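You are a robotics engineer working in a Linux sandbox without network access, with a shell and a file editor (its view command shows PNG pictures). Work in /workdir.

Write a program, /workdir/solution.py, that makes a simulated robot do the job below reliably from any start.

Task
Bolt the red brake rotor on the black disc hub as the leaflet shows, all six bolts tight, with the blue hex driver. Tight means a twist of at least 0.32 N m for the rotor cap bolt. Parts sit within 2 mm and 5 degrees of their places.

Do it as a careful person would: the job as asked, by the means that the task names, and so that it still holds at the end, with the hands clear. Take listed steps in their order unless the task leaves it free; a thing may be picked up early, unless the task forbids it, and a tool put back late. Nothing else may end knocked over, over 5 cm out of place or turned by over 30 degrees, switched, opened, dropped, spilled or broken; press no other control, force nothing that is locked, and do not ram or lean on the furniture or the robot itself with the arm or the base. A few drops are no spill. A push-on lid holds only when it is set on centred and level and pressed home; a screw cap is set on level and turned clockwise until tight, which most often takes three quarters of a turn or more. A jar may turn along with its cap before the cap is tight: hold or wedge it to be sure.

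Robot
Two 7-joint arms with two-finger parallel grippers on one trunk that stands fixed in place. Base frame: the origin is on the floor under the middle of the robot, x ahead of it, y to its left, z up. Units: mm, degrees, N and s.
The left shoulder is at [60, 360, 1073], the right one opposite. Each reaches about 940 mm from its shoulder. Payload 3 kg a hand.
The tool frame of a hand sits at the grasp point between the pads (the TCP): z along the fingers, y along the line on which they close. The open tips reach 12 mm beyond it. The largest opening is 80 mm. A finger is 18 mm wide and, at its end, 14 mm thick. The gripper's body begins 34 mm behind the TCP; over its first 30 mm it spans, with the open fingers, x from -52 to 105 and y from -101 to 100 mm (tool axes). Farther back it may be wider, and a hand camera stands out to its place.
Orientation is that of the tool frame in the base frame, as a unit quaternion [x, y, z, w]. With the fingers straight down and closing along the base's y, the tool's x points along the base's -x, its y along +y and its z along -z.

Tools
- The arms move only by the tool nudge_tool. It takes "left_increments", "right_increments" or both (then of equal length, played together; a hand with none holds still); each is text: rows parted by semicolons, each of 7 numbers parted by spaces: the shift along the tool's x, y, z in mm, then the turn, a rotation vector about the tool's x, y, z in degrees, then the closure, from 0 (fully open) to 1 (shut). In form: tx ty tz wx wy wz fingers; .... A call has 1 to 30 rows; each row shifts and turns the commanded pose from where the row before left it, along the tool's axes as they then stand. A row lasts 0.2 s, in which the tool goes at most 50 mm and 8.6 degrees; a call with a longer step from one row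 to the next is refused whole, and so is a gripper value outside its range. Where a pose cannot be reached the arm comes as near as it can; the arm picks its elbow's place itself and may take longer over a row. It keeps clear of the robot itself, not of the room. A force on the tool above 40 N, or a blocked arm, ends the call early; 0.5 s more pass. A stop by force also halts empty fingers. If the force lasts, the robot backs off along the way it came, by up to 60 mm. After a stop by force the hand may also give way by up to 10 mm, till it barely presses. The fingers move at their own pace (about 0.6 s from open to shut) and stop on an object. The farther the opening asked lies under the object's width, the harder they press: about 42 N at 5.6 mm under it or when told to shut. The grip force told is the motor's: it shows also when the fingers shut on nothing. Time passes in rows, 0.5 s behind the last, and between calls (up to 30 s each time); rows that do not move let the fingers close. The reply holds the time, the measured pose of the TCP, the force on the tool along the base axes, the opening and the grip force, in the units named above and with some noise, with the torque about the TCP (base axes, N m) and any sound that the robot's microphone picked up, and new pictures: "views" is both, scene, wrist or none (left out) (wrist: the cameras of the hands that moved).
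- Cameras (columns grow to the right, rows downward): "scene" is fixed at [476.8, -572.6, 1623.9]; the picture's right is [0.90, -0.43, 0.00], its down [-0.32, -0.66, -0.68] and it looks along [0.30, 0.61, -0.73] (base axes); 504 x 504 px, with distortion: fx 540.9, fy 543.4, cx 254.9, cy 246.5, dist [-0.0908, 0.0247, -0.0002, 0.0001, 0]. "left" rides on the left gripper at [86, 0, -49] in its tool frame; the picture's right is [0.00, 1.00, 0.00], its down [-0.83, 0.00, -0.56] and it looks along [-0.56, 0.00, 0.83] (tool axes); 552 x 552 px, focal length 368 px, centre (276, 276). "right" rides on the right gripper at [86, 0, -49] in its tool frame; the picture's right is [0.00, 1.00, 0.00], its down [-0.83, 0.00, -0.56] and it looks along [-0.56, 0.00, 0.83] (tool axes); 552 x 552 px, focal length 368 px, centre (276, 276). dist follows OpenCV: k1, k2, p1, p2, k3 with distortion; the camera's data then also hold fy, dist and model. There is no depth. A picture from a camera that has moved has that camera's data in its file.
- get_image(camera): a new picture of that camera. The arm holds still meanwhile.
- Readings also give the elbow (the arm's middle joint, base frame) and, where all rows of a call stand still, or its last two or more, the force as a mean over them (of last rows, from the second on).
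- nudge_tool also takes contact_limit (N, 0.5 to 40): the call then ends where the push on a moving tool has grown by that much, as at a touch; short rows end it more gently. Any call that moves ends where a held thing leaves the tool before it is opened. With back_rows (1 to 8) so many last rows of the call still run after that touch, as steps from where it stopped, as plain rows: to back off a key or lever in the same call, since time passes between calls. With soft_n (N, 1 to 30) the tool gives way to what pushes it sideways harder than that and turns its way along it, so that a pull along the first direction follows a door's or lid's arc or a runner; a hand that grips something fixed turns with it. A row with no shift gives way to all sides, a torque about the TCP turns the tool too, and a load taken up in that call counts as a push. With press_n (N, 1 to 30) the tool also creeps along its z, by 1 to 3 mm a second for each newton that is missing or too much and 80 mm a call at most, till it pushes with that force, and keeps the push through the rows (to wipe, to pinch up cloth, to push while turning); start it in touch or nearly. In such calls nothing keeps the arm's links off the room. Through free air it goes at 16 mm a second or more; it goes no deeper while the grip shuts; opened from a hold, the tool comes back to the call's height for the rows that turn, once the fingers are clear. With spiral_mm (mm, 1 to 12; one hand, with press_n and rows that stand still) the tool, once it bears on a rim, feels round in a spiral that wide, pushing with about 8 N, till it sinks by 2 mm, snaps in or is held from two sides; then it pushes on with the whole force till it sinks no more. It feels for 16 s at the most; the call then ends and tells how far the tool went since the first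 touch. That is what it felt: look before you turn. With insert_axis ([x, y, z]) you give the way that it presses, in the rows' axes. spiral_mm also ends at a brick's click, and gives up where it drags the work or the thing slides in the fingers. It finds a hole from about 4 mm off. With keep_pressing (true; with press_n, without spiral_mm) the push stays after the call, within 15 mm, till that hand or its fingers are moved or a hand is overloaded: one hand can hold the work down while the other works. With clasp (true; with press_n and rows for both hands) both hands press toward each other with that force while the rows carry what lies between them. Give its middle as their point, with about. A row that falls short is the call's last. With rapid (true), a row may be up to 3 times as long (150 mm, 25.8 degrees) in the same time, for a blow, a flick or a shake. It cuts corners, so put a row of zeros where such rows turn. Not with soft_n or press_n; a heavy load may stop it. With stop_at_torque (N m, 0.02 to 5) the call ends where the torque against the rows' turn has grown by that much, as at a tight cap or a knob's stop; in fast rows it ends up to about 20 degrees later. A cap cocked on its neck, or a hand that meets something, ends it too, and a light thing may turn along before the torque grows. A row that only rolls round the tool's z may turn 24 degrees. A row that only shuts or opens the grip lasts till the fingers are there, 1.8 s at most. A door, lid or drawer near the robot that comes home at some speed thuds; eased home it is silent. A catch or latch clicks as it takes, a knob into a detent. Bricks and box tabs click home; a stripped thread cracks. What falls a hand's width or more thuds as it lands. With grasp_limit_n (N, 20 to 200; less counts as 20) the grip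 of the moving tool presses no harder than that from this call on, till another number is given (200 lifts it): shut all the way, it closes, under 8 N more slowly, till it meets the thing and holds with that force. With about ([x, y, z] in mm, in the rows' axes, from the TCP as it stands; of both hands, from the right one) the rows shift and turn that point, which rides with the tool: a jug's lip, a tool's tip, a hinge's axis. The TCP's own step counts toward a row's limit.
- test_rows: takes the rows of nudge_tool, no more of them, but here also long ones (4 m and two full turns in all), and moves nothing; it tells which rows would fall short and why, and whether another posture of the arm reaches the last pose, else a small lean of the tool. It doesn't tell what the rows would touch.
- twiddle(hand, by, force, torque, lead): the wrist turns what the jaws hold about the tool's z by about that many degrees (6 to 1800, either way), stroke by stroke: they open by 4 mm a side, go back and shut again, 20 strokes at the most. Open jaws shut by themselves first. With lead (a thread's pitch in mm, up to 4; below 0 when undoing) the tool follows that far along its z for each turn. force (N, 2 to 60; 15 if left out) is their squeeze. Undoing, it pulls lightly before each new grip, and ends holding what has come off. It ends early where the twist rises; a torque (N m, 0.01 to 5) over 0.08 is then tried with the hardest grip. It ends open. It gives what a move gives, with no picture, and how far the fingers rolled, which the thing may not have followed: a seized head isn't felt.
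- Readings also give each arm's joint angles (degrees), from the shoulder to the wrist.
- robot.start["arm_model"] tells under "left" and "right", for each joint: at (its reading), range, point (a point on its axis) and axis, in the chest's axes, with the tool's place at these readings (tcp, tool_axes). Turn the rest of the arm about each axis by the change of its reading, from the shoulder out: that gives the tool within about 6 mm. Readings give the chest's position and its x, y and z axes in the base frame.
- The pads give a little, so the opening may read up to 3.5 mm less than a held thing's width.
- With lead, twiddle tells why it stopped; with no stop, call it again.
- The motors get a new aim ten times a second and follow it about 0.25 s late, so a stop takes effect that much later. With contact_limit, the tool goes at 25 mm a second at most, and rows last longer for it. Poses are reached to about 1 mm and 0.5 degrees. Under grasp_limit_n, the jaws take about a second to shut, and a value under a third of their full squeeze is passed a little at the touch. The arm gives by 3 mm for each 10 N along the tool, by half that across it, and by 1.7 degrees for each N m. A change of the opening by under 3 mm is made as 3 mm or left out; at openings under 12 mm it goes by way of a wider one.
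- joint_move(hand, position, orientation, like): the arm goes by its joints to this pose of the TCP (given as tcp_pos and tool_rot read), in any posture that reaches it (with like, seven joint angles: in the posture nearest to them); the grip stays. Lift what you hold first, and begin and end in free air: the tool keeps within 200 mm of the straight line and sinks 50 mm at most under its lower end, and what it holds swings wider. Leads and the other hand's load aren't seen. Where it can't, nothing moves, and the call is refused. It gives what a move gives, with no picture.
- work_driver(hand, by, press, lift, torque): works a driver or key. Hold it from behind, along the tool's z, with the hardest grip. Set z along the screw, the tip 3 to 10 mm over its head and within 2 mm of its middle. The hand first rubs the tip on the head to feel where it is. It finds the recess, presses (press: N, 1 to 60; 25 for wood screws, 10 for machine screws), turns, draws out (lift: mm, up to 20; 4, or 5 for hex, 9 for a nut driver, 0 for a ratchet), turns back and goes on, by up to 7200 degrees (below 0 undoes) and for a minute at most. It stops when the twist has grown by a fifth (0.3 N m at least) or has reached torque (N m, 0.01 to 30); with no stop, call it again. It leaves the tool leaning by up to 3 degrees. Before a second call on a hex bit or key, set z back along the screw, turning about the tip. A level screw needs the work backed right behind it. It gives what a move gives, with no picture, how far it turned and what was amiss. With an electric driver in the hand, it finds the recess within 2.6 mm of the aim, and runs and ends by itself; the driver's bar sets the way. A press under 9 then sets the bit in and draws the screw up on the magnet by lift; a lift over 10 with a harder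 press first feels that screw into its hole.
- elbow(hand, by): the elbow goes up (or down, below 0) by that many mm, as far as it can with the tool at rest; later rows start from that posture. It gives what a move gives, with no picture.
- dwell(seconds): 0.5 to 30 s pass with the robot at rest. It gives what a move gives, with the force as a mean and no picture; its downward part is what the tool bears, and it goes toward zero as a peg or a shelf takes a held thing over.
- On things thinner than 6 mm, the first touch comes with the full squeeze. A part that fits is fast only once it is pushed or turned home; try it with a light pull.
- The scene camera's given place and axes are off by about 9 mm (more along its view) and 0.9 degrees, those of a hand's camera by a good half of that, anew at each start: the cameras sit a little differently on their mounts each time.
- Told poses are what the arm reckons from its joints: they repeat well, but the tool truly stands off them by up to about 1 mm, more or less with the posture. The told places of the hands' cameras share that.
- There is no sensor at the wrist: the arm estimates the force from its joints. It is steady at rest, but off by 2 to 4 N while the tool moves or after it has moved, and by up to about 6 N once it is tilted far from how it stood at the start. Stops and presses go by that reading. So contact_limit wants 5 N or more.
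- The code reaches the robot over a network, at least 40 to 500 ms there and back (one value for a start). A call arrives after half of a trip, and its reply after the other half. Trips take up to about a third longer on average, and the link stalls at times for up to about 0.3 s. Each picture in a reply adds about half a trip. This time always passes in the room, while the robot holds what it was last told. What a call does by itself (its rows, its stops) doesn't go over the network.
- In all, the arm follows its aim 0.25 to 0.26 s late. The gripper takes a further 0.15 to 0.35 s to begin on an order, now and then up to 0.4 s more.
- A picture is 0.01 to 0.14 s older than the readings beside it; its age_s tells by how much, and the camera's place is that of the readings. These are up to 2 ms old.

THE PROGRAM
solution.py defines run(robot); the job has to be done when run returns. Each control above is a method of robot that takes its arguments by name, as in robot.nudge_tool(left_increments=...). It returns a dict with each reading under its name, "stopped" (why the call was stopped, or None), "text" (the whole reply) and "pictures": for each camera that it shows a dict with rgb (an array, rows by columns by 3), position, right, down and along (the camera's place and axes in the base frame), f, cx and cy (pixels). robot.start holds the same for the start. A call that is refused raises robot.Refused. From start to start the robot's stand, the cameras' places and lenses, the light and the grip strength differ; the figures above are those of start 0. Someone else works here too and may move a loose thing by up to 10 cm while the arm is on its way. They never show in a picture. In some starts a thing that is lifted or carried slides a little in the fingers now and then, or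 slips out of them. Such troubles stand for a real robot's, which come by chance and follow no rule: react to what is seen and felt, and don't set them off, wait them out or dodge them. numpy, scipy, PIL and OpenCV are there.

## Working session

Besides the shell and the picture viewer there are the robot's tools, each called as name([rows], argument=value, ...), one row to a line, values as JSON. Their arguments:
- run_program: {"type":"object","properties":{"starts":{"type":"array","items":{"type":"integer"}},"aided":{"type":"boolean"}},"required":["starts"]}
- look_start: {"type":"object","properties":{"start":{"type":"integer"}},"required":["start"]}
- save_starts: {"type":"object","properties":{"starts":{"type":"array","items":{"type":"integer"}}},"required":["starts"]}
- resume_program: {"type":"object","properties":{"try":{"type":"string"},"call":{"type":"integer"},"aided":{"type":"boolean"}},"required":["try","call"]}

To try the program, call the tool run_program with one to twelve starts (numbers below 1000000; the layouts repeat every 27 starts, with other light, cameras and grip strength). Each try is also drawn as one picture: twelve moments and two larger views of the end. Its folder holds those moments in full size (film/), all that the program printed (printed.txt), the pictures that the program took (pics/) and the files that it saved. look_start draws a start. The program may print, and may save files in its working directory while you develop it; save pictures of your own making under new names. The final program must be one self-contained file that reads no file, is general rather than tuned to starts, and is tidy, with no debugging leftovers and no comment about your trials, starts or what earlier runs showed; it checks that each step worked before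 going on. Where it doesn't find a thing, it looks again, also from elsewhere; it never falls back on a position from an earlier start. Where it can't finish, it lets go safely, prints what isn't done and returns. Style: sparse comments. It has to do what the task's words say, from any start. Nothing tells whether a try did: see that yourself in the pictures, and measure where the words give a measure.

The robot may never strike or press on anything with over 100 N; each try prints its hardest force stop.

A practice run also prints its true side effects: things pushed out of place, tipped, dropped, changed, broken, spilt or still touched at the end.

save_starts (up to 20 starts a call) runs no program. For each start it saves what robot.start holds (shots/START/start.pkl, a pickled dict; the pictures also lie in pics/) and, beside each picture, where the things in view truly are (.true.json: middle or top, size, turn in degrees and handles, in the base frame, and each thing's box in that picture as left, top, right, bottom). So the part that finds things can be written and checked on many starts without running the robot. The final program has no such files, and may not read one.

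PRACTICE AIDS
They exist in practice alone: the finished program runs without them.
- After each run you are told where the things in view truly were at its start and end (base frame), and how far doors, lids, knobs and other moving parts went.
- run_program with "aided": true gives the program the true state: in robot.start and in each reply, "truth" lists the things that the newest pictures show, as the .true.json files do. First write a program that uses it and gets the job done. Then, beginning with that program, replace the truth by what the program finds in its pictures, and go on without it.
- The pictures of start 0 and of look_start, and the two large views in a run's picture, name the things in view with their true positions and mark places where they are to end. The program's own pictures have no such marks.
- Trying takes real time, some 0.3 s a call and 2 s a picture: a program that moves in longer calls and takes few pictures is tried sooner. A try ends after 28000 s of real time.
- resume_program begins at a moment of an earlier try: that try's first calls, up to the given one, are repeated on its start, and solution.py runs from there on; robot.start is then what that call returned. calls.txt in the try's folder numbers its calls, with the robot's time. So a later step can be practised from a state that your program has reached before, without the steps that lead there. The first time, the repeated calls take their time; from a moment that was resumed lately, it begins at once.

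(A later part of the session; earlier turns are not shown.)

```bash
cd /workdir && grep -n "def start_bolt" -A26 dev_031/e_job.py; for s in 100 101 102 104 105 106 107 108 109 110 111 2; do echo "== $s"; grep -E "depth|#####" runs/025_start$s/trace.txt | awk '{ if ($3=="depth") printf "%s d=%s | ", $1, $4; else print "\n", $0 }' | cut -c1-600; echo; done
```

```text
321:    def start_bolt(self):
322-        arm, R, number = self.right, self.place.R, len(self.heights)
323-        arm.travel(Pose(self.hole(number, BOLT_LENGTH + 4) - R @ self.bolt.p, R), mm=30, hold=2)
324-        for miss in PECKS:
325-            view = arm.look()
326-            self.see_rotor(view)
327-            view.hide((view.tool @ self.bolt)(cylinder(3.5, -HEAD_HEIGHT, 0)))
328-            self.bolt = view.tool.inverse() @ seen('bolt', SHANK, view, [view.tool @ self.bolt], (0, 1), (5, 3, 2), 0.2)
329-            goal = Pose(self.hole(number, BOLT_LENGTH) + R @ (miss - self.bolt.p), R)
330-            arm.settle(goal.moved(UP * 1.5))
331-            arm.touch(goal.moved(-UP * 6), 0.6)
332-            dbg('depth', goal.p[2] - arm.pose.p[2], arm.pose.p - goal.p, self.bolt)  #D
333-            if goal.p[2] - arm.pose.p[2] > 1.2:
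334-                arm.open(13.5)
335-                arm.go(arm.aim.moved(UP * 22), mm=4)
336-                return
337-            arm.go(goal.moved(UP * 3), mm=2, hold=2)
338-        raise Trouble('the bolt does not enter its hole')
339-
340-    def check_bolt(self):
341-        arm, number = self.right, len(self.heights)
342-        above = Pose(self.hole(number, STARTED + 22) - self.place.R @ self.bolt.p, self.place.R)
343-        (arm.go if level(arm.aim.p - above.p) < 5 else arm.travel)(above, hold=2)
344-        view = arm.look()
345-        self.see_rotor(view)
346-        head = self.hole(number, STARTED)
347-        if level(seen('bolt', HEAD, view, [Pose(head)], (0, 1), (4, 2)).p - head) > 1.5:
== 100
83 d=2.42 | 103 d=2.34 | 121 d=2.28 | 284 d=2.56 | 301 d=2.06 | 320 d=2.48 | 

== 101

   41   73.5 ##### TROUBLE the hub is not in the fingers
141 d=2.43 | 161 d=2.16 | 181 d=2.03 | 358 d=1.93 | 376 d=2.26 | 393 d=2.00 | 

== 102
97 d=0.96 | 102 d=2.31 | 122 d=2.08 | 
  132  235.0 ##### TROUBLE the rack was not felt where it was seen
176 d=2.76 | 
  191  332.4 ##### TROUBLE the driver has slid in the fingers

  217  368.5 ##### TROUBLE the driver does not enter its block

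  239  397.8 ##### TROUBLE the driver does not enter its block

  264  431.8 ##### TROUBLE the driver does not enter its block

  286  461.9 ##### TROUBLE the driver does not enter its block

== 104

   40   61.6 ##### TROUBLE the hub is not in the fingers

   82  126.3 ##### TROUBLE the hub is not in the fingers

  124  190.3 ##### TROUBLE the hub is not in the fingers

  166  252.0 ##### TROUBLE the hub is not in the fingers

  208  315.7 ##### TROUBLE the hub is not in the fingers

  250  378.9 ##### TROUBLE the hub is not in the fingers

== 105
99 d=0.96 | 105 d=2.29 | 124 d=2.23 | 143 d=2.43 | 319 d=1.06 | 323 d=2.12 | 
  327  653.4 ##### TROUBLE the bolt is not where it should be

  359  703.1 ##### TROUBLE the bolt is not where it should be

  391  752.5 ##### TROUBLE the bolt is not where it should be

  423  802.9 ##### TROUBLE the bolt is not where it should be

  455  852.8 ##### TROUBLE the bolt is not where it should be

  487  903.7 ##### TROUBLE the bolt is not where it should be

== 106
95 d=1.07 | 100 d=1.08 | 106 d=1.16 | 
  108  218.9 ##### TROUBLE the rotor is not where it should be

  113  223.0 ##### TROUBLE the bolt is not in the fingers
159 d=1.67 | 179 d=0.24 | 183 d=0.10 | 187 d=0.25 | 193 d=0.05 | 197 d=0.25 | 
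  199  361.1 ##### TROUBLE the rotor is not where it should be

  204  365.2 ##### TROUBLE the bolt is not in the fingers
398 d=1.90 | 
  402  826.8 ##### TROUBLE the bolt is not where it should be

  434  881.4 ##### TROUBLE the bolt is not where it should be

== 107
97 d=1.71 | 115 d=1.87 | 133 d=-1.00 | 139 d=2.02 | 301 d=1.99 | 318 d=2.57 | 337 d=1.93 | 

== 108

   45   79.6 ##### TROUBLE the hub is not in the fingers

   92  159.3 ##### TROUBLE the hub is not in the fingers

  139  236.8 ##### TROUBLE the hub is not in the fingers

  186  314.3 ##### TROUBLE the hub is not in the fingers

  233  391.7 ##### TROUBLE the hub is not in the fingers

  280  468.3 ##### TROUBLE the hub is not in the fingers

== 109
82 d=2.09 | 101 d=2.44 | 119 d=2.05 | 303 d=1.94 | 321 d=2.24 | 340 d=-1.35 | 344 d=1.75 | 

== 110

   46   80.5 ##### TROUBLE the hub is not in the fingers

   95  163.1 ##### TROUBLE the hub is not in the fingers

  142  239.1 ##### TROUBLE the hub is not in the fingers

  190  317.5 ##### TROUBLE the hub is not in the fingers
290 d=1.93 | 309 d=2.66 | 327 d=1.99 | 475 d=2.19 | 494 d=2.18 | 513 d=1.65 | 

== 111
81 d=2.39 | 99 d=1.88 | 118 d=2.19 | 282 d=0.47 | 286 d=1.96 | 303 d=2.40 | 322 d=2.70 | 

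== 2

   45   76.1 ##### TROUBLE the hub is not in the fingers
145 d=1.84 | 165 d=1.98 | 184 d=2.42 | 
  199  332.1 ##### TROUBLE the driver has slid in the fingers

  263  438.0 ##### TROUBLE the driver was not found

  317  521.6 ##### TROUBLE the driver was not found

  371  605.0 ##### TROUBLE the driver was not found

  425  688.5 ##### TROUBLE the driver was not found
```

```bash
cd /workdir && awk '$1>=98 && $1<=170' runs/032_start114/trace.txt | cut -c1-200 | grep -v "look "
```

```text
  98  190.5     r go 3 <653.02 73.31 953.96 y-91.46 t0.26> e [-0.64 -0.04  0.53] f [-1.00 -0.70 1.20] tw -0.04 w 7.50 g 23.20  
  99  191.8     r go 3 <652.82 73.31 953.16 y-91.46 t0.36> e [-0.84 -0.04 -0.27] f [-0.80 -0.70 2.30] tw -0.07 w 7.50 g 23.10  
 100  195.2     r go 13 <653.32 73.41 949.86 y-91.78 t0.16> e [0. 0. 0.] f [-1.20 -0.30 1.50] tw -0.10 w 7.20 g 23.00 stopped in row 13 (right hand): the force on the tool changed by as much as was as
 101  197.2     r go 7 <653.32 73.41 949.86 y-91.78 t0.16> e [0. 0. 0.] f [-0.90 -0.20 1.50] tw -0.10 w 7.20 g 22.70 stopped in row 6 (right hand): the force on the tool changed by as much as was aske
 101  197.2 depth 2.07 [-0.34  0.06 -2.07] <-3.43 -0.05 7.99 y-91.66 t0.00>
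 102  198.7     r go 4 <653.12 73.11 953.06 y-91.78 t0.16> e [-0.2 -0.3  0.2] f [-0.60 0.80 -0.60] tw -0.12 w 7.20 g 23.80  
 102  198.7 rise 3.20
 103  200.2     r go 4 <653.82 73.11 954.46 y-91.78 t0.34> e [ 0.16 -0.24 -0.47] f [-0.30 1.30 0.80] tw -0.17 w 7.20 g 23.60  
 104  200.2         TRUE rotor cap bolt [654.00 77.00 940.00] -29.00 1 [934.00 947.00]
 104  200.2         TRUE black disc hub [655.00 99.00 877.00] -89.00 0 [809.00 945.00]
 104  200.2 seen rotor <654.49 98.82 931.07 y-28.67 t0.00> 0.69 moved [0.07 0.05 0.13] tried 0
 104  200.2 seen bolt <653.92 75.40 946.90 y-0.13 t0.36> 1.00 moved [-0.08 -1.33  0.  ] tried 0
 105  202.0     r go 3 <653.61 75.29 953.47 y-91.78 t0.34> e [-0.17  0.56 -0.09] f [0.70 0.10 -0.10] tw -0.12 w 7.20 g 23.10  
 106  203.3     r go 3 <653.71 75.19 953.57 y-91.30 t0.16> e [-0.07  0.46  0.01] f [0.90 0.20 1.30] tw -0.11 w 7.20 g 23.00  
 107  204.7     r go 3 <653.71 74.79 953.47 y-91.30 t0.16> e [-0.07  0.06 -0.09] f [0.80 0.10 1.20] tw -0.17 w 7.20 g 23.60  
 108  206.7     r go 13 <653.51 73.89 950.97 y-91.62 t0.16> e [0. 0. 0.] f [-1.80 1.00 2.00] tw -0.14 w 7.00 g 23.30 stopped in row 6 (right hand): the force on the tool changed by as much as was aske
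 109  208.0     r go 9 <653.21 73.89 950.27 y-91.62 t0.11> e [0. 0. 0.] f [-2.00 1.20 2.60] tw -0.11 w 7.00 g 23.00 stopped in row 3 (right hand): the force on the tool changed by as much as was asked
 109  208.0 depth 1.79 [-0.57 -0.84 -1.79] <-2.10 -0.01 7.99 y-91.66 t0.00>
 110  209.5     r go 4 <653.21 73.89 950.27 y-91.62 t0.36> e [ 0.  0. -3.] f [-3.20 -0.80 -3.40] tw -0.10 w 7.00 g 23.00  
 110  209.5 rise 0.00
 111  210.5     r go 1 <653.31 73.89 950.37 y-91.62 t0.26> e [0.1 0.  0.1] f [-4.40 -1.80 1.00] tw -0.11 w 7.00 g 22.80  
 112  212.2     r go 1 <653.31 73.89 950.37 y-91.62 t0.16> e [0.1 0.  0.1] f [-1.90 1.80 2.20] tw -0.12 w 13.90 g 0.00  
 113  214.2     r go 6 <653.51 74.39 972.17 y-91.62 t0.11> e [ 0.3  0.5 -0.1] f [-0.90 -0.40 0.60] tw -0.28 w 13.90 g 0.10  
 113  214.2 ===== start_bolt
 114  215.5     r go 3 <653.91 75.39 971.57 y-91.62 t0.16> e [0.13 0.66 0.51] f [-0.50 0.80 1.20] tw -0.19 w 13.90 g 0.00  
 115  215.5         TRUE rotor cap bolt [654.00 77.00 936.00] -60.00 0 [929.00 942.00]
 115  215.5 seen rotor <654.79 98.66 930.90 y-28.70 t0.00> 0.67 moved [ 0.3  -0.16 -0.17] tried 0
 115  215.5 seen bolt <653.58 76.42 940.90 y0.00 t0.00> 0.95 moved [-0.56 -0.25  0.  ] tried 0
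 115  215.5 ===== check_bolt
 115  215.5 plan 0 -3.50 39.62
 116  216.9     r go 1 <654.08 75.19 971.42 y-91.62 t0.16> e [0.07 0.23 0.26] f [-0.50 0.80 1.20] tw -0.19 w 13.90 g 0.00  
 117  220.8     r go 16 <686.88 -143.21 854.92 y-170.24 t0.41> e [ 0.41  0.53 -0.79] f [0.20 0.00 1.80] tw -0.08 w 13.90 g 0.10  
 118  220.8 seen rack <688.76 -101.16 826.91 y0.05 t0.00> 0.80 moved [-1.25 -0.02  0.  ] tried 0
 118  220.8 seen bolt <688.72 -143.09 831.91 y0.00 t0.00> 0.95 moved [-0.08  0.07  0.  ] tried 0
 119  222.7     r go 4 <685.59 -143.33 842.60 y-170.24 t0.26> e [ 0.32  0.36 -0.11] f [0.10 0.60 1.10] tw -0.05 w 13.90 g 0.00  
 120  225.4     r go 11 <685.39 -143.53 839.10 y-170.24 t0.16> e [0. 0. 0.] f [-0.30 0.40 0.80] tw -0.11 w 13.90 g 0.00 stopped in row 10 (right hand): the force on the tool changed by as much as was 
 121  227.2     r go 6 <685.39 -143.53 839.10 y-170.13 t0.16> e [0. 0. 0.] f [-0.30 0.50 0.80] tw -0.11 w 13.90 g 0.00 stopped in row 5 (right hand): the force on the tool changed by as much as was as
 121  227.2 felt [ 0.12  0.16 -0.61]
 122  228.1     r go 1 <685.29 -143.13 840.20 y-170.24 t0.26> e [-0.1  0.4  0.3] f [-0.10 -0.10 0.70] tw -0.20 w 13.90 g 0.10  
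 123  229.4     r go 1 <685.29 -143.13 840.10 y-170.24 t0.26> e [-0.1  0.4  0.2] f [0.00 -0.10 0.70] tw -0.20 w 7.00 g 22.60  
 124  230.4     r go 1 <685.29 -143.13 840.10 y-170.24 t0.26> e [-0.1  0.4  0.2] f [0.00 -0.20 0.80] tw -0.20 w 7.00 g 22.80  
 125  232.1     r go 5 <685.49 -143.03 852.60 y-170.24 t0.26> e [ 0.1  0.5 -0.3] f [-2.60 0.10 0.50] tw -0.14 w 7.00 g 22.80  
 125  232.1 ===== take_bolt
 126  238.9     r go 30 <677.49 110.07 981.00 y28.38 t0.26> e [ 0.34 -0.64  1.11] f [0.10 -0.40 2.30] tw -0.18 w 7.00 g 23.40  
 127  240.3     r go 3 <677.09 109.97 956.60 y28.35 t0.16> e [-0.06 -0.74  0.71] f [0.10 0.00 3.00] tw -0.09 w 7.00 g 23.70  
 128  240.3         TRUE rotor cap bolt [674.00 108.00 943.00] 108.00 0 [936.00 949.00]
 128  240.3 seen rotor <654.60 98.71 930.70 y-28.78 t0.00> 0.73 moved [-0.18  0.05 -0.19] tried 0
 128  240.3 seen bolt <674.43 108.36 948.42 y-0.04 t0.21> 0.64 moved [0.36 0.1  0.  ] tried 0
 129  242.1     r go 3 <676.27 110.20 953.21 y28.35 t0.16> e [-0.35 -0.42  0.01] f [-1.20 0.10 2.30] tw 0.00 w 7.00 g 23.10  
 130  243.4     r go 3 <676.27 110.20 953.21 y28.35 t0.16> e [-0.35 -0.42  0.01] f [-1.30 0.00 2.30] tw 0.00 w 7.00 g 23.10  
 131  244.7     r go 3 <676.77 111.40 953.01 y28.35 t0.16> e [ 0.15  0.78 -0.19] f [0.00 -0.70 1.90] tw -0.11 w 7.00 g 23.50  
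 132  247.9     r go 13 <676.97 111.00 949.51 y28.35 t0.23> e [0. 0. 0.] f [-0.50 1.50 2.70] tw -0.11 w 7.00 g 23.80 stopped in row 13 (right hand): the force on the tool changed by as much as was ask
 133  250.1     r go 7 <677.07 111.10 949.51 y28.24 t0.26> e [0. 0. 0.] f [-1.00 1.30 1.80] tw -0.21 w 7.00 g 22.50 stopped in row 7 (right hand): the force on the tool changed by as much as was asked
 133  250.1 depth 2.19 [ 0.45  0.48 -2.19] <-3.03 0.08 8.00 y28.30 t0.00>
 134  251.6     r go 4 <677.27 111.20 952.61 y28.35 t0.26> e [0.2 0.1 0.1] f [0.60 -0.10 1.80] tw -0.09 w 7.00 g 23.20  
 134  251.6 rise 3.10
 135  253.2     r go 4 <676.87 110.40 954.91 y28.35 t0.26> e [ 0.25 -0.22  0.21] f [0.10 0.60 1.90] tw -0.11 w 7.00 g 22.70  
 136  253.2         TRUE rotor cap bolt [674.00 109.00 941.00] 112.00 0 [935.00 948.00]
 136  253.2 seen rotor <654.87 99.04 930.32 y-29.05 t0.00> 0.72 moved [ 0.26  0.33 -0.39] tried 0
 136  253.2 seen bolt <674.29 109.43 946.46 y-0.04 t0.28> 1.00 moved [0.29 0.31 0.  ] tried 0
 137  254.9     r go 3 <676.66 110.63 952.48 y28.24 t0.23> e [ 0.02  0.09 -0.33] f [-0.60 1.00 2.00] tw -0.15 w 7.00 g 22.90  
 138  257.0     r go 13 <677.06 110.93 949.18 y28.24 t0.26> e [0. 0. 0.] f [-0.80 1.90 1.40] tw -0.03 w 7.00 g 23.20 stopped in row 7 (right hand): the force on the tool changed by as much as was aske
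 139  259.3     r go 7 <676.86 110.93 949.08 y28.60 t0.23> e [0. 0. 0.] f [-0.80 1.20 1.60] tw -0.02 w 7.00 g 23.00 stopped in row 7 (right hand): the force on the tool changed by as much as was asked
 139  259.3 depth 2.23 [ 0.22  0.39 -2.23] <-2.63 -0.06 7.99 y28.30 t0.00>
 140  260.9     r go 4 <676.96 111.13 952.58 y28.60 t0.23> e [0.1 0.2 0.5] f [-1.00 0.70 1.40] tw -0.10 w 7.00 g 23.20  
 140  260.9 rise 3.50
 141  262.4     r go 4 <676.46 110.13 954.18 y28.13 t0.47> e [-0.18 -0.41 -0.13] f [-1.10 1.10 1.50] tw -0.19 w 7.00 g 23.80  
 142  262.4         TRUE rotor cap bolt [674.00 109.00 941.00] 113.00 0 [934.00 947.00]
 142  262.4 seen rotor <654.69 99.01 930.56 y-29.12 t0.00> 0.74 moved [-0.17 -0.02  0.25] tried 0
 142  262.4 seen bolt <674.11 109.04 946.43 y-0.17 t0.45> 1.00 moved [0.23 0.11 0.  ] tried 0
 143  264.1     r go 3 <676.64 110.96 953.50 y28.13 t0.26> e [-0.14  0.29  0.44] f [-1.00 0.60 1.80] tw -0.09 w 7.00 g 22.90  
 144  267.6     r go 13 <676.84 111.16 949.70 y28.13 t0.26> e [0. 0. 0.] f [-0.20 0.30 2.00] tw -0.04 w 7.00 g 23.10 stopped in row 13 (right hand): the force on the tool changed by as much as was ask
 145  269.2     r go 7 <676.84 111.06 949.70 y28.13 t0.41> e [0. 0. 0.] f [0.10 0.70 1.80] tw -0.04 w 7.00 g 22.70 stopped in row 4 (right hand): the force on the tool changed by as much as was asked;
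 145  269.2 depth 1.86 [ 0.06  0.39 -1.86] <-2.37 -0.05 7.99 y28.30 t0.00>
 146  270.8     r go 4 <676.64 111.16 952.70 y28.13 t0.32> e [-0.2  0.1  0. ] f [0.40 0.40 0.90] tw -0.10 w 7.00 g 22.90  
 146  270.8 rise 3.00
 147  272.1     r go 3 <676.54 110.16 954.80 y28.60 t0.47> e [-0.24 -0.51  0.24] f [1.10 0.20 0.40] tw -0.10 w 7.00 g 23.20  
 148  272.1         TRUE rotor cap bolt [674.00 108.00 941.00] 114.00 1 [934.00 947.00]
 148  272.1 seen rotor <654.61 98.75 930.75 y-29.10 t0.00> 0.73 moved [-0.08 -0.26  0.18] tried 0
 148  272.1 seen bolt <674.72 108.80 946.92 y0.34 t0.43> 1.00 moved [0.33 0.15 0.  ] tried 0
 149  273.8     r go 3 <674.61 109.58 953.15 y28.13 t0.23> e [-0.7  -0.12 -0.09] f [1.30 0.80 0.80] tw -0.09 w 7.00 g 22.80  
 150  275.1     r go 3 <674.71 109.58 953.15 y28.13 t0.23> e [-0.6  -0.12 -0.09] f [1.30 0.80 0.70] tw -0.09 w 7.00 g 23.00  
 151  276.5     r go 3 <675.81 109.18 952.95 y28.60 t0.47> e [ 0.5  -0.52 -0.29] f [0.60 0.60 1.10] tw -0.11 w 7.00 g 22.80  
 152  278.6     r go 13 <676.11 110.48 950.25 y28.60 t0.36> e [0. 0. 0.] f [-0.10 0.90 0.20] tw -0.17 w 6.40 g 23.50 stopped in row 7 (right hand): the force on the tool changed by as much as was aske
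 153  280.6     r go 8 <676.01 110.38 950.35 y28.49 t0.36> e [0. 0. 0.] f [0.90 -1.20 0.80] tw -0.12 w 6.40 g 22.90 stopped in row 7 (right hand): the force on the tool changed by as much as was asked
 153  280.6 depth 1.39 [ 0.7   0.68 -1.39] <-2.02 -0.02 7.99 y28.30 t0.00>
 154  282.2     r go 4 <676.01 109.98 953.65 y28.49 t0.46> e [ 0.  -0.4  0.3] f [-0.10 0.20 0.10] tw -0.11 w 6.40 g 23.00  
 154  282.2 rise 3.30
 155  283.5     r go 3 <675.01 108.98 954.75 y28.02 t0.34> e [-0.3  -0.72  0.01] f [0.10 1.20 -0.40] tw -0.16 w 6.40 g 23.20  
 156  283.5         TRUE rotor cap bolt [673.00 108.00 940.00] 118.00 0 [934.00 947.00]
 156  283.5 seen rotor <654.69 98.52 930.62 y-29.19 t0.00> 0.73 moved [ 0.08 -0.23 -0.13] tried 0
 156  283.5 seen bolt <674.82 108.75 946.98 y-0.30 t0.26> 0.93 moved [1.5  0.79 0.  ] tried 0
 157  285.2     r go 3 <674.98 107.84 953.66 y28.02 t0.34> e [ 0.26 -0.55  0.55] f [0.40 1.20 3.10] tw -0.18 w 6.40 g 23.40  
 158  286.6     r go 3 <674.88 107.84 953.66 y28.02 t0.34> e [ 0.16 -0.55  0.55] f [0.60 1.20 3.50] tw -0.18 w 6.40 g 23.00  
 159  287.9     r go 3 <674.18 108.64 953.56 y28.49 t0.46> e [-0.54  0.25  0.45] f [0.60 1.10 5.00] tw -0.18 w 6.40 g 22.40  
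 160  289.9     r go 13 <674.08 108.54 953.56 y28.49 t0.26> e [0. 0. 0.] f [0.40 1.10 3.20] tw -0.13 w 6.40 g 23.30 stopped in row 6 (right hand): the force on the tool changed by as much as was asked
 160  289.9 depth -1.95 [-0.64  0.15  1.95] <-0.32 -0.02 7.98 y28.30 t0.00>
 161  291.4     r go 4 <674.18 108.64 957.16 y28.49 t0.26> e [0.1 0.1 0.6] f [-0.20 1.40 2.30] tw -0.17 w 6.40 g 23.40  
 161  291.4 rise 3.60
 162  292.9     r go 4 <675.28 108.44 954.56 y28.49 t0.46> e [ 0.56  0.05 -0.05] f [0.40 0.50 0.50] tw -0.08 w 6.40 g 23.10  
 163  292.9         TRUE rotor cap bolt [673.00 108.00 940.00] 119.00 0 [933.00 946.00]
 163  292.9 seen rotor <654.58 98.52 930.41 y-29.22 t0.00> 0.73 moved [-0.11  0.   -0.22] tried 0
 163  292.9 seen bolt <674.61 108.25 946.37 y0.19 t0.30> 0.93 moved [-0.03  0.01  0.  ] tried 0
 164  294.7     r go 3 <674.03 109.61 953.55 y28.13 t0.26> e [-0.06  0.19  0.66] f [-0.30 -1.00 3.10] tw -0.10 w 6.40 g 23.30  
 165  296.9     r go 13 <674.03 109.61 953.55 y28.13 t0.26> e [0. 0. 0.] f [0.20 -0.70 1.10] tw -0.11 w 6.40 g 23.50 stopped in row 7 (right hand): the force on the tool changed by as much as was aske
 165  296.9 depth -2.16 [-0.06  0.19  2.16] <-0.35 -0.04 7.98 y28.30 t0.00>
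 166  298.4     r go 4 <674.23 109.71 955.85 y28.13 t0.23> e [ 0.2  0.1 -0.7] f [-0.50 -0.40 1.20] tw -0.12 w 6.40 g 23.30  
 166  298.4 rise 2.30
 167  299.9     r go 4 <674.53 109.21 954.25 y28.13 t0.26> e [ 0.44 -0.21 -0.14] f [-1.10 1.10 1.50] tw -0.11 w 6.40 g 23.20  
 167  299.9 ##### TROUBLE the bolt does not enter its hole
 167  299.9 ===== trouble
 168  299.9         NOW red brake rotor [655.00 99.00 931.00] -89.00 0 [930.00 932.00]
 168  299.9         NOW rotor cap bolt [673.00 109.00 939.00] 118.00 0 [933.00 946.00]
 168  299.9         NOW rotor cap bolt [654.00 77.00 936.00] -60.00 0 [929.00 942.00]
 168  299.9         NOW black disc hub [655.00 99.00 877.00] -89.00 0 [809.00 945.00]
 168  299.9         NOW blue hex driver [800.00 -120.00 871.00] -90.00 0 [809.00 933.00]
 169  299.9         NOW red brake rotor [655.00 99.00 931.00] -89.00 0 [930.00 932.00]
 169  299.9         NOW rotor cap bolt [673.00 109.00 939.00] 118.00 0 [933.00 946.00]
 169  299.9         NOW rotor cap bolt [654.00 77.00 936.00] -60.00 0 [929.00 942.00]
 169  299.9         NOW black disc hub [655.00 99.00 877.00] -89.00 0 [809.00 945.00]
 169  299.9         NOW blue hex driver [800.00 -120.00 871.00] -90.00 0 [809.00 933.00]
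 170  301.6     l go 1 <401.14 400.37 1150.17 y179.77 t0.26> e [0.1 0.2 0.3] f [-1.30 0.10 -1.00] tw -0.20 w 27.00 g 0.00  
```

```bash
cd /workdir && echo 112; awk '$1>=28 && $1<=60' runs/032_start112/trace.txt | cut -c1-220 | grep -v "look "; echo; awk '$1>=132 && $1<=150' runs/032_start112/trace.txt | cut -c1-220 | grep -v "look "
```

```text
112
  28   52.0     r go 8 <681.46 -60.93 1154.55 y-165.99 t0.00> e [-0.05  0.1  -0.  ] f [-1.40 -1.70 1.20] tw 0.00 w 80.00 g 0.20  
  30   54.5     r go 7 <807.18 -29.48 1016.97 y172.74 t10.46> e [-0.22  0.01 -0.65] f [-2.00 -0.50 0.90] tw -0.02 w 80.00 g 0.00  
  32   57.6     r go 10 <816.51 -50.05 1018.15 y-126.65 t10.60> e [ 0.39 -0.12  0.53] f [-1.90 -0.70 0.90] tw -0.05 w 80.00 g 0.20  
  33   57.6 hub <836.20 -29.94 929.68 y-30.00 t0.00> 0.94 0.60
  33   57.6 hub <836.20 -29.94 929.68 y-30.00 t0.00>
  33   57.6 ===== survey
  33   57.6 place [704.2    0.06 929.68] 5.04
  34   59.2     r go 1 <816.35 -49.99 1018.05 y-126.65 t10.60> e [ 0.2  -0.06  0.27] f [-2.00 -0.60 1.00] tw -0.06 w 80.00 g 0.10  
  35   62.0     r go 10 <793.55 -47.99 930.45 y-156.91 t39.97> e [-0.07  0.05 -0.18] f [-1.70 0.80 -0.50] tw 0.01 w 80.00 g 0.10  
  36   62.0 seen hub <836.81 -29.63 929.68 y-30.00 t0.00> 0.51 moved [0.61 0.31 0.  ] tried 0
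  37   66.3     r go 16 <819.90 -37.26 896.62 y-157.04 t39.98> e [-0.96 -0.84  0.47] f [-2.70 0.00 0.70] tw -0.07 w 80.00 g 0.00  
  38   67.4     r go 2 <819.90 -37.36 896.82 y-157.04 t39.98> e [-0.96 -0.94  0.67] f [-2.80 0.00 0.70] tw -0.07 w 80.00 g 0.10  
  39   68.7     r go 3 <820.20 -36.36 896.42 y-157.04 t39.98> e [-0.66  0.06  0.27] f [-2.40 0.30 1.70] tw -0.03 w 80.00 g 0.20  
  40   70.0     r go 3 <821.30 -36.96 895.32 y-157.04 t39.98> e [ 0.44 -0.54 -0.83] f [-2.80 -0.80 1.20] tw 0.02 w 80.00 g 0.10  
  41   71.6     r go 1 <821.20 -36.96 895.42 y-157.04 t39.98> e [ 0.12 -0.27 -0.32] f [-2.90 -0.80 1.10] tw 0.00 w 37.60 g 0.00  
  42   75.9     r go 18 <825.00 -34.36 917.62 y-156.93 t39.49> e [ 1.38  0.88 -6.53] f [-2.70 0.50 -19.40] tw -0.09 w 36.80 g 0.00  
  42   75.9 borne 20.50 36.80
  43   81.2     r go 23 <716.80 -25.46 918.32 y-156.92 t39.59> e [ 2.79  0.31 -5.83] f [-1.10 0.50 -18.20] tw 0.06 w 36.80 g 0.10  
  44   86.0     r go 20 <696.10 -34.76 904.82 y-157.03 t40.08> e [1.39 0.09 0.67] f [-2.30 0.80 -19.00] tw 0.02 w 36.80 g 0.00  
  45   87.7     r go 5 <691.30 -36.86 900.52 y-157.16 t40.47> e [ 0.27 -0.44  5.37] f [-6.00 -3.70 -10.40] tw -0.08 w 37.20 g 0.10  
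  46   89.0     r go 3 <691.20 -36.76 899.02 y-157.13 t40.61> e [ 0.17 -0.34  3.87] f [-6.60 -3.70 -6.20] tw -0.09 w 38.00 g 0.60  
  47   90.3     r go 3 <691.80 -36.56 898.82 y-157.19 t40.42> e [ 0.77 -0.14  3.67] f [-6.60 -3.30 -4.20] tw -0.20 w 38.00 g 0.70  
  48   91.7     r go 3 <691.90 -36.36 898.62 y-157.24 t40.28> e [0.87 0.06 3.47] f [-3.50 -3.10 -2.10] tw -0.24 w 38.40 g 1.40  
  49   93.0     r go 3 <692.10 -35.86 898.22 y-157.04 t40.35> e [1.07 0.56 3.07] f [-3.30 -3.40 0.20] tw -0.22 w 38.40 g 1.50  
  50   94.8     r go 1 <689.80 -36.46 892.82 y-156.24 t39.56> e [-1.23 -0.04 -2.33] f [-1.70 -0.40 1.10] tw 0.05 w 80.00 g 0.10  
  51   98.0     r go 12 <663.20 -47.56 928.42 y-156.24 t39.56> e [-1.21  0.17 -1.21] f [-1.60 0.90 -1.00] tw -0.07 w 80.00 g 0.00  
  51   98.0 ##### TROUBLE the hub met something
  51   98.0 ===== trouble
  52   98.0         NOW red brake rotor [810.00 140.00 838.00] -70.00 0 [837.00 839.00]
  52   98.0         NOW black disc hub [706.00 -31.00 877.00] -91.00 0 [809.00 945.00]
  52   98.0         NOW blue hex driver [850.00 -220.00 871.00] -90.00 0 [809.00 933.00]
  53   98.0         NOW red brake rotor [810.00 140.00 838.00] -70.00 0 [837.00 839.00]
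  53   98.0         NOW black disc hub [706.00 -31.00 877.00] -91.00 0 [809.00 945.00]
  53   98.0         NOW blue hex driver [850.00 -220.00 871.00] -90.00 0 [809.00 933.00]
  54  100.3     l go 1 <400.25 400.71 1149.70 y179.66 t0.23> e [-1.5  0.5 -1.3] f [-0.70 0.30 1.30] tw -0.16 w 80.00 g 0.00  
  55  101.3     l go 1 <398.85 400.51 1148.90 y-179.77 t0.11> e [-1.15  0.51 -1.1 ] f [-0.30 -1.20 -0.10] tw -0.23 w 80.00 g 0.00  
  56  102.2     r go 1 <663.30 -47.66 928.12 y-156.25 t39.45> e [ 0.1 -0.1 -0.3] f [-1.70 0.80 -0.30] tw -0.08 w 80.00 g 0.00  
  57  105.3     r go 12 <399.40 -399.56 1148.82 y179.77 t0.62> e [-0.6   0.44 -1.18] f [-3.40 -0.50 0.80] tw -0.08 w 80.00 g 0.10  
  58  107.8     l go 9 <592.55 192.41 1104.40 y174.96 t0.11> e [-0.39  0.73 -0.99] f [1.70 -0.90 1.10] tw -0.29 w 80.00 g 0.20  
  59  107.8         TRUE black disc hub [706.00 -31.00 877.00] -91.00 0 [809.00 945.00]
  60  110.9     l go 8 <738.04 160.28 970.74 y163.46 t12.06> e [ 0.26  1.36 -0.12] f [-0.20 -2.00 0.40] tw -0.25 w 80.00 g 0.10  

 132  246.0     r go 7 <670.60 -32.27 1029.25 y-141.11 t14.97> e [-0.22 -1.13 -0.96] f [-3.60 -0.90 0.40] tw -0.04 w 79.60 g 0.00  
 134  249.2     r go 11 <690.31 9.71 1038.77 y149.04 t0.23> e [-0.07 -0.14 -0.51] f [-1.80 -1.00 0.10] tw -0.05 w 79.60 g 0.00  
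 136  254.5     r go 21 <718.31 -19.35 1039.16 y-61.34 t0.11> e [ 0.03 -0.28 -0.12] f [-2.80 0.60 1.20] tw -0.19 w 79.60 g 0.10  
 138  258.2     r go 13 <728.16 5.76 1038.67 y18.89 t0.26> e [ 0.29 -0.13 -0.61] f [-3.30 -1.70 -0.40] tw -0.20 w 79.60 g 0.10  
 139  258.2 cal [-3.48  3.6   7.35 -0.39 -0.33 -0.25] [0.93 0.91 0.85 0.75]
 139  258.2 rotor <707.24 0.35 931.58 y-30.47 t0.00>
 139  258.2 ===== mount_rotor
 139  258.2 plan 0 -3.50 44.80
 140  260.6     r go 1 <728.18 5.65 1038.92 y18.89 t0.26> e [ 0.14 -0.07 -0.11] f [-3.20 -1.80 -0.40] tw -0.21 w 13.60 g 0.00  
 141  266.7     r go 27 <737.08 -271.45 855.32 y-149.98 t0.34> e [-0.82  0.15 -0.54] f [-2.80 -1.40 -0.30] tw -0.18 w 13.60 g 0.00  
 142  266.7 seen rack <740.18 -200.65 827.06 y-0.02 t0.00> 0.75 moved [-0.75 -0.8   0.  ] tried 0
 142  266.7 seen bolt <740.11 -270.54 832.06 y0.00 t0.00> 0.95 moved [-0.05  0.11  0.  ] tried 0
 143  268.6     r go 4 <736.95 -271.51 843.03 y-149.98 t0.34> e [-0.13  0.78  0.17] f [-2.50 -0.10 0.70] tw -0.11 w 13.60 g 0.00  
 144  271.1     r go 11 <737.25 -272.21 839.43 y-149.98 t0.34> e [0. 0. 0.] f [-2.60 -1.50 1.30] tw -0.12 w 13.60 g 0.10 stopped in row 9 (right hand): the force on the tool changed by as much as was asked; the commanded
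 145  272.4     r go 6 <737.05 -272.41 839.33 y-149.98 t0.34> e [0. 0. 0.] f [-2.70 -1.90 1.50] tw -0.08 w 13.60 g 0.10 stopped in row 3 (right hand): the force on the tool passed its limit at 40 N (the readings are from
 145  272.4 ##### TROUBLE the right hand was stopped in row 3 (right hand): the force on the tool passed its limit at 40 N (the readings are from after the stop); the commanded pose is now the measured one
 145  272.4 ===== trouble
 146  272.4         NOW red brake rotor [706.00 0.00 931.00] -90.00 0 [930.00 932.00]
 146  272.4         NOW blue hex driver [850.00 -220.00 871.00] -90.00 0 [809.00 933.00]
 146  272.4         NOW black disc hub [706.00 0.00 877.00] -90.00 0 [809.00 945.00]
 147  272.4         NOW red brake rotor [706.00 0.00 931.00] -90.00 0 [930.00 932.00]
 147  272.4         NOW blue hex driver [850.00 -220.00 871.00] -90.00 0 [809.00 933.00]
 147  272.4         NOW black disc hub [706.00 0.00 877.00] -90.00 0 [809.00 945.00]
 148  274.0     l go 1 <400.39 400.03 1149.97 y180.00 t0.11> e [0.1 0.  0.1] f [2.80 0.00 0.40] tw -0.14 w 27.20 g 0.00  
 149  275.0     l go 1 <400.39 400.03 1149.97 y180.00 t0.11> e [ 0.39  0.03 -0.03] f [2.80 0.00 0.30] tw -0.14 w 27.20 g 0.10  
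 150  275.9     r go 1 <737.05 -272.41 839.33 y-149.98 t0.47> e [0. 0. 0.] f [-2.70 -1.90 0.80] tw -0.09 w 13.60 g 0.10  
```

```bash
cd /workdir && echo 119; awk '$1>=28 && $1<=56' runs/032_start119/trace.txt | cut -c1-220 | grep -v "look "; echo 120; awk '$1>=66 && $1<=82' runs/032_start120/trace.txt | cut -c1-220 | grep -v "look "; echo 113;  awk '$1>=578 && $1<=587' runs/032_start113/trace.txt | cut -c1-220 
```

```text
119
  28   44.1     r go 8 <633.63 -21.24 1153.83 y-161.36 t0.23> e [-0.16 -0.24 -0.45] f [-0.70 -1.10 -0.40] tw 0.04 w 79.90 g 0.20  
  30   46.2     r go 7 <760.43 20.98 1017.86 y177.83 t7.92> e [-0.03  0.23 -0.52] f [-1.00 -1.40 -0.60] tw -0.03 w 79.90 g 0.10  
  32   48.9     r go 10 <771.11 0.79 1017.76 y-122.36 t7.91> e [ 0.31 -0.29 -0.61] f [0.50 -1.70 0.20] tw 0.09 w 79.90 g 0.10  
  33   48.9 hub <785.50 19.61 929.75 y-29.97 t0.00> 0.98 0.67
  33   48.9 hub <785.50 19.61 929.75 y-29.97 t0.00>
  33   48.9 ===== survey
  33   48.9 place [656.5   49.61 929.75] 6.15
  34   50.1     r go 1 <771.44 0.64 1018.47 y-122.51 t8.01> e [ 0.35 -0.34  0.19] f [0.00 -1.70 0.20] tw 0.04 w 79.90 g 0.10  
  35   52.7     r go 10 <744.54 -2.16 930.37 y-152.49 t40.21> e [ 0.04 -0.32 -0.33] f [-0.40 -3.00 -0.80] tw 0.00 w 79.90 g 0.10  
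  36   52.7 seen hub <786.30 20.01 929.75 y-29.97 t0.00> 0.57 moved [0.81 0.4  0.  ] tried 0
  37   56.6     r go 16 <770.58 11.07 897.00 y-152.49 t40.21> e [-0.36 -0.9   0.77] f [0.30 -3.30 -2.00] tw 0.06 w 79.90 g 0.00  
  38   57.6     r go 2 <770.48 11.07 896.80 y-152.49 t40.21> e [-0.46 -0.9   0.57] f [0.20 -3.40 -2.20] tw 0.07 w 79.90 g 0.10  
  39   58.7     r go 3 <770.88 12.17 896.70 y-152.49 t40.21> e [-0.06  0.2   0.47] f [-0.10 -3.70 -2.10] tw 0.04 w 79.90 g 0.10  
  40   59.9     r go 1 <770.98 11.87 896.70 y-152.26 t39.88> e [ 0.04 -0.1   0.47] f [-0.20 -2.70 -2.60] tw 0.00 w 37.60 g 0.00  
  41   64.1     r go 18 <774.58 13.47 917.70 y-152.61 t39.61> e [ 0.98  0.11 -6.53] f [0.10 -1.80 -22.60] tw -0.16 w 38.00 g 0.50  
  41   64.1 borne 20.00 38.00
  42   69.0     r go 22 <668.68 25.57 919.00 y-152.61 t39.61> e [ 2.74  1.02 -5.23] f [0.30 -4.00 -22.40] tw -0.22 w 38.00 g 0.30  
  43   73.6     r go 20 <648.98 14.57 904.50 y-152.11 t40.32> e [1.56 0.13 0.27] f [0.20 -3.00 -20.20] tw -0.08 w 38.00 g 0.50  
  44   75.1     r go 5 <644.48 11.97 899.40 y-152.28 t40.28> e [ 0.61 -0.61  4.17] f [-3.60 -6.70 -6.20] tw -0.18 w 38.30 g 1.40  
  45   76.3     r go 3 <644.68 12.07 899.10 y-152.30 t40.52> e [ 0.81 -0.51  3.87] f [-4.40 -7.40 -2.60] tw -0.19 w 38.30 g 2.10  
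  46   77.5     r go 3 <644.98 12.17 898.80 y-152.39 t40.50> e [ 1.11 -0.41  3.57] f [-1.30 -6.00 -1.10] tw -0.18 w 38.30 g 2.10  
  47   78.6     r go 3 <644.98 12.47 898.60 y-152.77 t39.96> e [ 1.11 -0.11  3.37] f [-0.50 -6.70 -3.10] tw -0.06 w 38.30 g 1.60  
  48   79.8     r go 3 <644.88 12.67 898.30 y-152.46 t40.42> e [1.01 0.09 3.07] f [-0.90 -7.30 -1.60] tw -0.10 w 38.30 g 1.80  
  49   81.0     r go 3 <644.68 12.97 898.20 y-152.27 t40.11> e [0.81 0.39 2.97] f [-2.50 -8.90 1.60] tw -0.12 w 38.30 g 2.10  
  50   82.7     r go 1 <645.08 12.87 898.60 y-152.26 t40.22> e [1.21 0.29 3.37] f [0.10 -3.40 -1.50] tw -0.04 w 79.90 g 0.10  
  51   85.6     r go 12 <615.78 0.47 925.80 y-152.35 t39.49> e [-2.47  1.3  -3.9 ] f [-0.30 -3.20 -2.20] tw -0.17 w 79.90 g 0.10  
  51   85.6 ##### TROUBLE the hub met something
  51   85.6 ===== trouble
  52   85.6         NOW red brake rotor [760.00 190.00 838.00] -70.00 0 [837.00 839.00]
  52   85.6         NOW black disc hub [655.00 19.00 877.00] -90.00 0 [809.00 945.00]
  52   85.6         NOW blue hex driver [800.00 -170.00 871.00] -90.00 0 [809.00 933.00]
  53   85.6         NOW red brake rotor [760.00 190.00 838.00] -70.00 0 [837.00 839.00]
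  53   85.6         NOW black disc hub [655.00 19.00 877.00] -90.00 0 [809.00 945.00]
  53   85.6         NOW blue hex driver [800.00 -170.00 871.00] -90.00 0 [809.00 933.00]
  54   86.6     l go 1 <399.91 400.39 1148.72 y-179.77 t0.32> e [0.8 0.4 0.2] f [0.90 0.50 1.30] tw -0.13 w 79.90 g 0.00  
  55   87.3     l go 1 <400.91 399.89 1151.12 y179.66 t0.36> e [ 0.91 -0.11  1.12] f [-0.10 1.00 -0.10] tw -0.10 w 79.90 g 0.00  
  56   88.1     r go 1 <615.78 0.57 925.70 y-152.35 t39.49> e [ 0.   0.1 -0.1] f [-0.40 -3.20 -2.20] tw -0.16 w 79.90 g 0.00  
120
  66  127.1     r go 21 <690.62 3.41 1040.81 y-58.57 t0.00> e [-0.33  0.48  0.99] f [-0.50 -1.20 0.50] tw 0.05 w 79.90 g 0.10  
  68  130.9     r go 13 <699.66 28.48 1040.35 y21.56 t0.11> e [0.25 0.2  0.54] f [-0.70 -0.80 -0.40] tw 0.04 w 79.90 g 0.00  
  69  130.9 cal [-3.97  0.54 -5.23 -0.2  -0.1   0.59] [0.85 0.86 0.74 0.79]
  69  130.9 rotor <682.78 21.00 931.70 y-29.97 t0.00>
  69  130.9 ===== mount_rotor
  69  130.9 plan 0 -3.50 44.80
  70  133.5     r go 1 <699.68 28.21 1040.61 y21.56 t0.11> e [ 0.12 -0.    0.37] f [-0.70 -0.90 -0.40] tw 0.04 w 13.90 g 0.10  
  71  139.7     r go 27 <585.28 -220.89 854.31 y-149.98 t0.23> e [-0.2   0.   -0.81] f [-0.70 -1.20 1.40] tw 0.03 w 13.90 g 0.10  
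  72  139.7 seen rack <588.34 -149.58 826.31 y0.01 t0.00> 0.94 moved [-0.15 -0.44  0.  ] tried 0
  72  139.7 seen bolt <588.46 -219.39 831.31 y0.00 t0.00> 0.95 moved [0.11 0.19 0.  ] tried 0
  73  141.8     r go 4 <584.71 -221.01 841.46 y-150.09 t0.23> e [-0.71  0.13 -0.65] f [0.00 -1.20 1.50] tw 0.17 w 13.90 g 0.00  
  74  144.2     r go 11 <585.11 -221.31 838.96 y-150.09 t0.23> e [0. 0. 0.] f [-1.60 -1.40 2.00] tw 0.14 w 13.90 g 0.00 stopped in row 8 (right hand): the force on the tool changed by as much as was asked; the commanded 
  75  145.7     r go 7 <585.11 -221.41 838.96 y-150.09 t0.11> e [0. 0. 0.] f [-1.80 -1.90 2.70] tw 0.13 w 13.90 g 0.10 stopped in row 4 (right hand): the force on the tool changed by as much as was asked; the commanded  
  75  145.7 felt [-0.31 -0.27 -0.15]
  76  146.7     r go 1 <585.01 -221.11 840.26 y-150.09 t0.11> e [-0.1  0.3  0.5] f [-1.10 -0.90 1.90] tw 0.10 w 13.90 g 0.10  
  77  148.1     r go 1 <584.91 -221.21 840.26 y-150.09 t0.11> e [-0.2  0.2  0.5] f [-1.00 -0.80 1.90] tw 0.09 w 7.30 g 26.10  
  78  149.1     r go 1 <584.91 -221.21 840.26 y-150.09 t0.11> e [-0.2  0.2  0.5] f [-1.20 -1.10 1.90] tw 0.10 w 7.30 g 26.50  
  79  150.8     r go 5 <585.11 -221.51 852.96 y-150.09 t0.23> e [0. 0. 0.] f [0.00 -0.70 -1.00] tw 0.08 w 0.00 g 20.60 stopped in row 5 (right hand): the held thing left the tool; the commanded pose is now the measured  
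  79  150.8 ##### TROUBLE the bolt is not in the fingers
  79  150.8 ===== trouble
  80  150.8         NOW red brake rotor [685.00 20.00 931.00] -90.00 0 [930.00 932.00]
  80  150.8         NOW blue hex driver [700.00 -170.00 871.00] -90.00 0 [809.00 933.00]
  80  150.8         NOW black disc hub [685.00 20.00 877.00] -90.00 0 [809.00 945.00]
  81  150.8         NOW red brake rotor [685.00 20.00 931.00] -90.00 0 [930.00 932.00]
  81  150.8         NOW blue hex driver [700.00 -170.00 871.00] -90.00 0 [809.00 933.00]
  81  150.8         NOW black disc hub [685.00 20.00 877.00] -90.00 0 [809.00 945.00]
  82  152.7     l go 1 <400.27 399.79 1149.07 y180.00 t0.11> e [ 0.6 -0.2  0.4] f [0.80 0.00 -1.60] tw 0.01 w 26.90 g 0.10  
113
 578 1066.3     r go 1 <632.63 43.07 950.03 y-154.71 t0.16> e [0.1 0.  0. ] f [-0.30 -0.30 -0.90] tw 0.19 w 13.70 g 0.00  
 579 1068.2     r go 6 <632.43 43.87 972.33 y-154.71 t0.16> e [-0.1  0.8  0.3] f [0.20 0.20 0.20] tw 0.08 w 13.70 g 0.00  
 579 1068.2 ===== start_bolt
 580 1069.4     r go 3 <632.33 43.77 971.33 y-154.23 t0.16> e [0.07 0.4  0.11] f [-0.40 0.20 -0.50] tw 0.14 w 13.70 g 0.10  
 581 1069.4     look 98 e [0.17 0.31 0.05] [-0.16 -0.06  0.31] bias [0.28 0.83 0.1 ]
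 581 1069.4         TRUE rotor cap bolt [636.00 43.00 936.00] 177.00 0 [929.00 942.00]
 581 1069.4 seen rotor <654.79 54.02 931.07 y-31.41 t0.00> 0.76 moved [-0.13 -0.16 -0.04] tried 0
 581 1069.4 seen bolt <635.09 44.21 941.07 y0.00 t0.00> 0.95 moved [ 0.14 -0.31  0.  ] tried 0
 581 1069.4 ===== check_bolt
 582 1070.9     r go 1 <632.38 43.73 971.30 y-154.23 t0.16> e [0.04 0.2  0.06] f [-0.40 0.20 -0.50] tw 0.13 w 39.60 g 0.10  
 583 1074.2     r go 13 <796.58 -167.37 960.70 y-90.00 t0.34> e [-0.08  0.43 -0.9 ] f [-0.80 0.50 1.10] tw 0.24 w 39.60 g 0.00  
 584 1074.2     look 99 e [ 0.01  0.56 -0.83] [0.18 0.11 0.02] bias [0.33 0.89 0.13]
 584 1074.2 seen driver <795.52 -169.19 921.60 y90.10 t0.00> 0.08 moved [-1.13 -1.39  0.  ] tried 0
 584 1074.2 ##### TROUBLE the driver is not where it should be
 584 1074.2 ===== trouble
 585 1074.2         NOW red brake rotor [656.00 53.00 931.00] -91.00 0 [930.00 932.00]
 585 1074.2         NOW rotor cap bolt [636.00 43.00 936.00] 177.00 0 [929.00 942.00]
 585 1074.2         NOW rotor cap bolt [674.00 41.00 936.00] -63.00 0 [929.00 942.00]
 585 1074.2         NOW rotor cap bolt [637.00 65.00 931.00] -115.00 0 [924.00 937.00]
 585 1074.2         NOW rotor cap bolt [675.00 63.00 931.00] 180.00 0 [924.00 937.00]
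 585 1074.2         NOW rotor cap bolt [654.00 31.00 931.00] 0.00 0 [924.00 937.00]
 585 1074.2         NOW blue hex driver [799.00 -170.00 871.00] -90.00 0 [809.00 933.00]
 585 1074.2         NOW black disc hub [656.00 53.00 877.00] -90.00 0 [809.00 945.00]
 585 1074.2         NOW spare bolt [1022.00 -524.00 805.00] -11.00 74 [798.00 813.00]
 586 1074.2         NOW red brake rotor [656.00 53.00 931.00] -91.00 0 [930.00 932.00]
 586 1074.2         NOW rotor cap bolt [636.00 43.00 936.00] 177.00 0 [929.00 942.00]
 586 1074.2         NOW rotor cap bolt [674.00 41.00 936.00] -63.00 0 [929.00 942.00]
 586 1074.2         NOW rotor cap bolt [637.00 65.00 931.00] -115.00 0 [924.00 937.00]
 586 1074.2         NOW rotor cap bolt [675.00 63.00 931.00] 180.00 0 [924.00 937.00]
 586 1074.2         NOW rotor cap bolt [654.00 31.00 931.00] 0.00 0 [924.00 937.00]
 586 1074.2         NOW blue hex driver [799.00 -170.00 871.00] -90.00 0 [809.00 933.00]
 586 1074.2         NOW black disc hub [656.00 53.00 877.00] -90.00 0 [809.00 945.00]
 586 1074.2         NOW spare bolt [1022.00 -524.00 805.00] -11.00 74 [798.00 813.00]
 587 1075.8     l go 1 <400.03 399.33 1149.91 y179.89 t0.26> e [ 0.2 -0.7  0.6] f [1.90 0.80 0.20] tw -0.12 w 27.80 g 0.10  
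```

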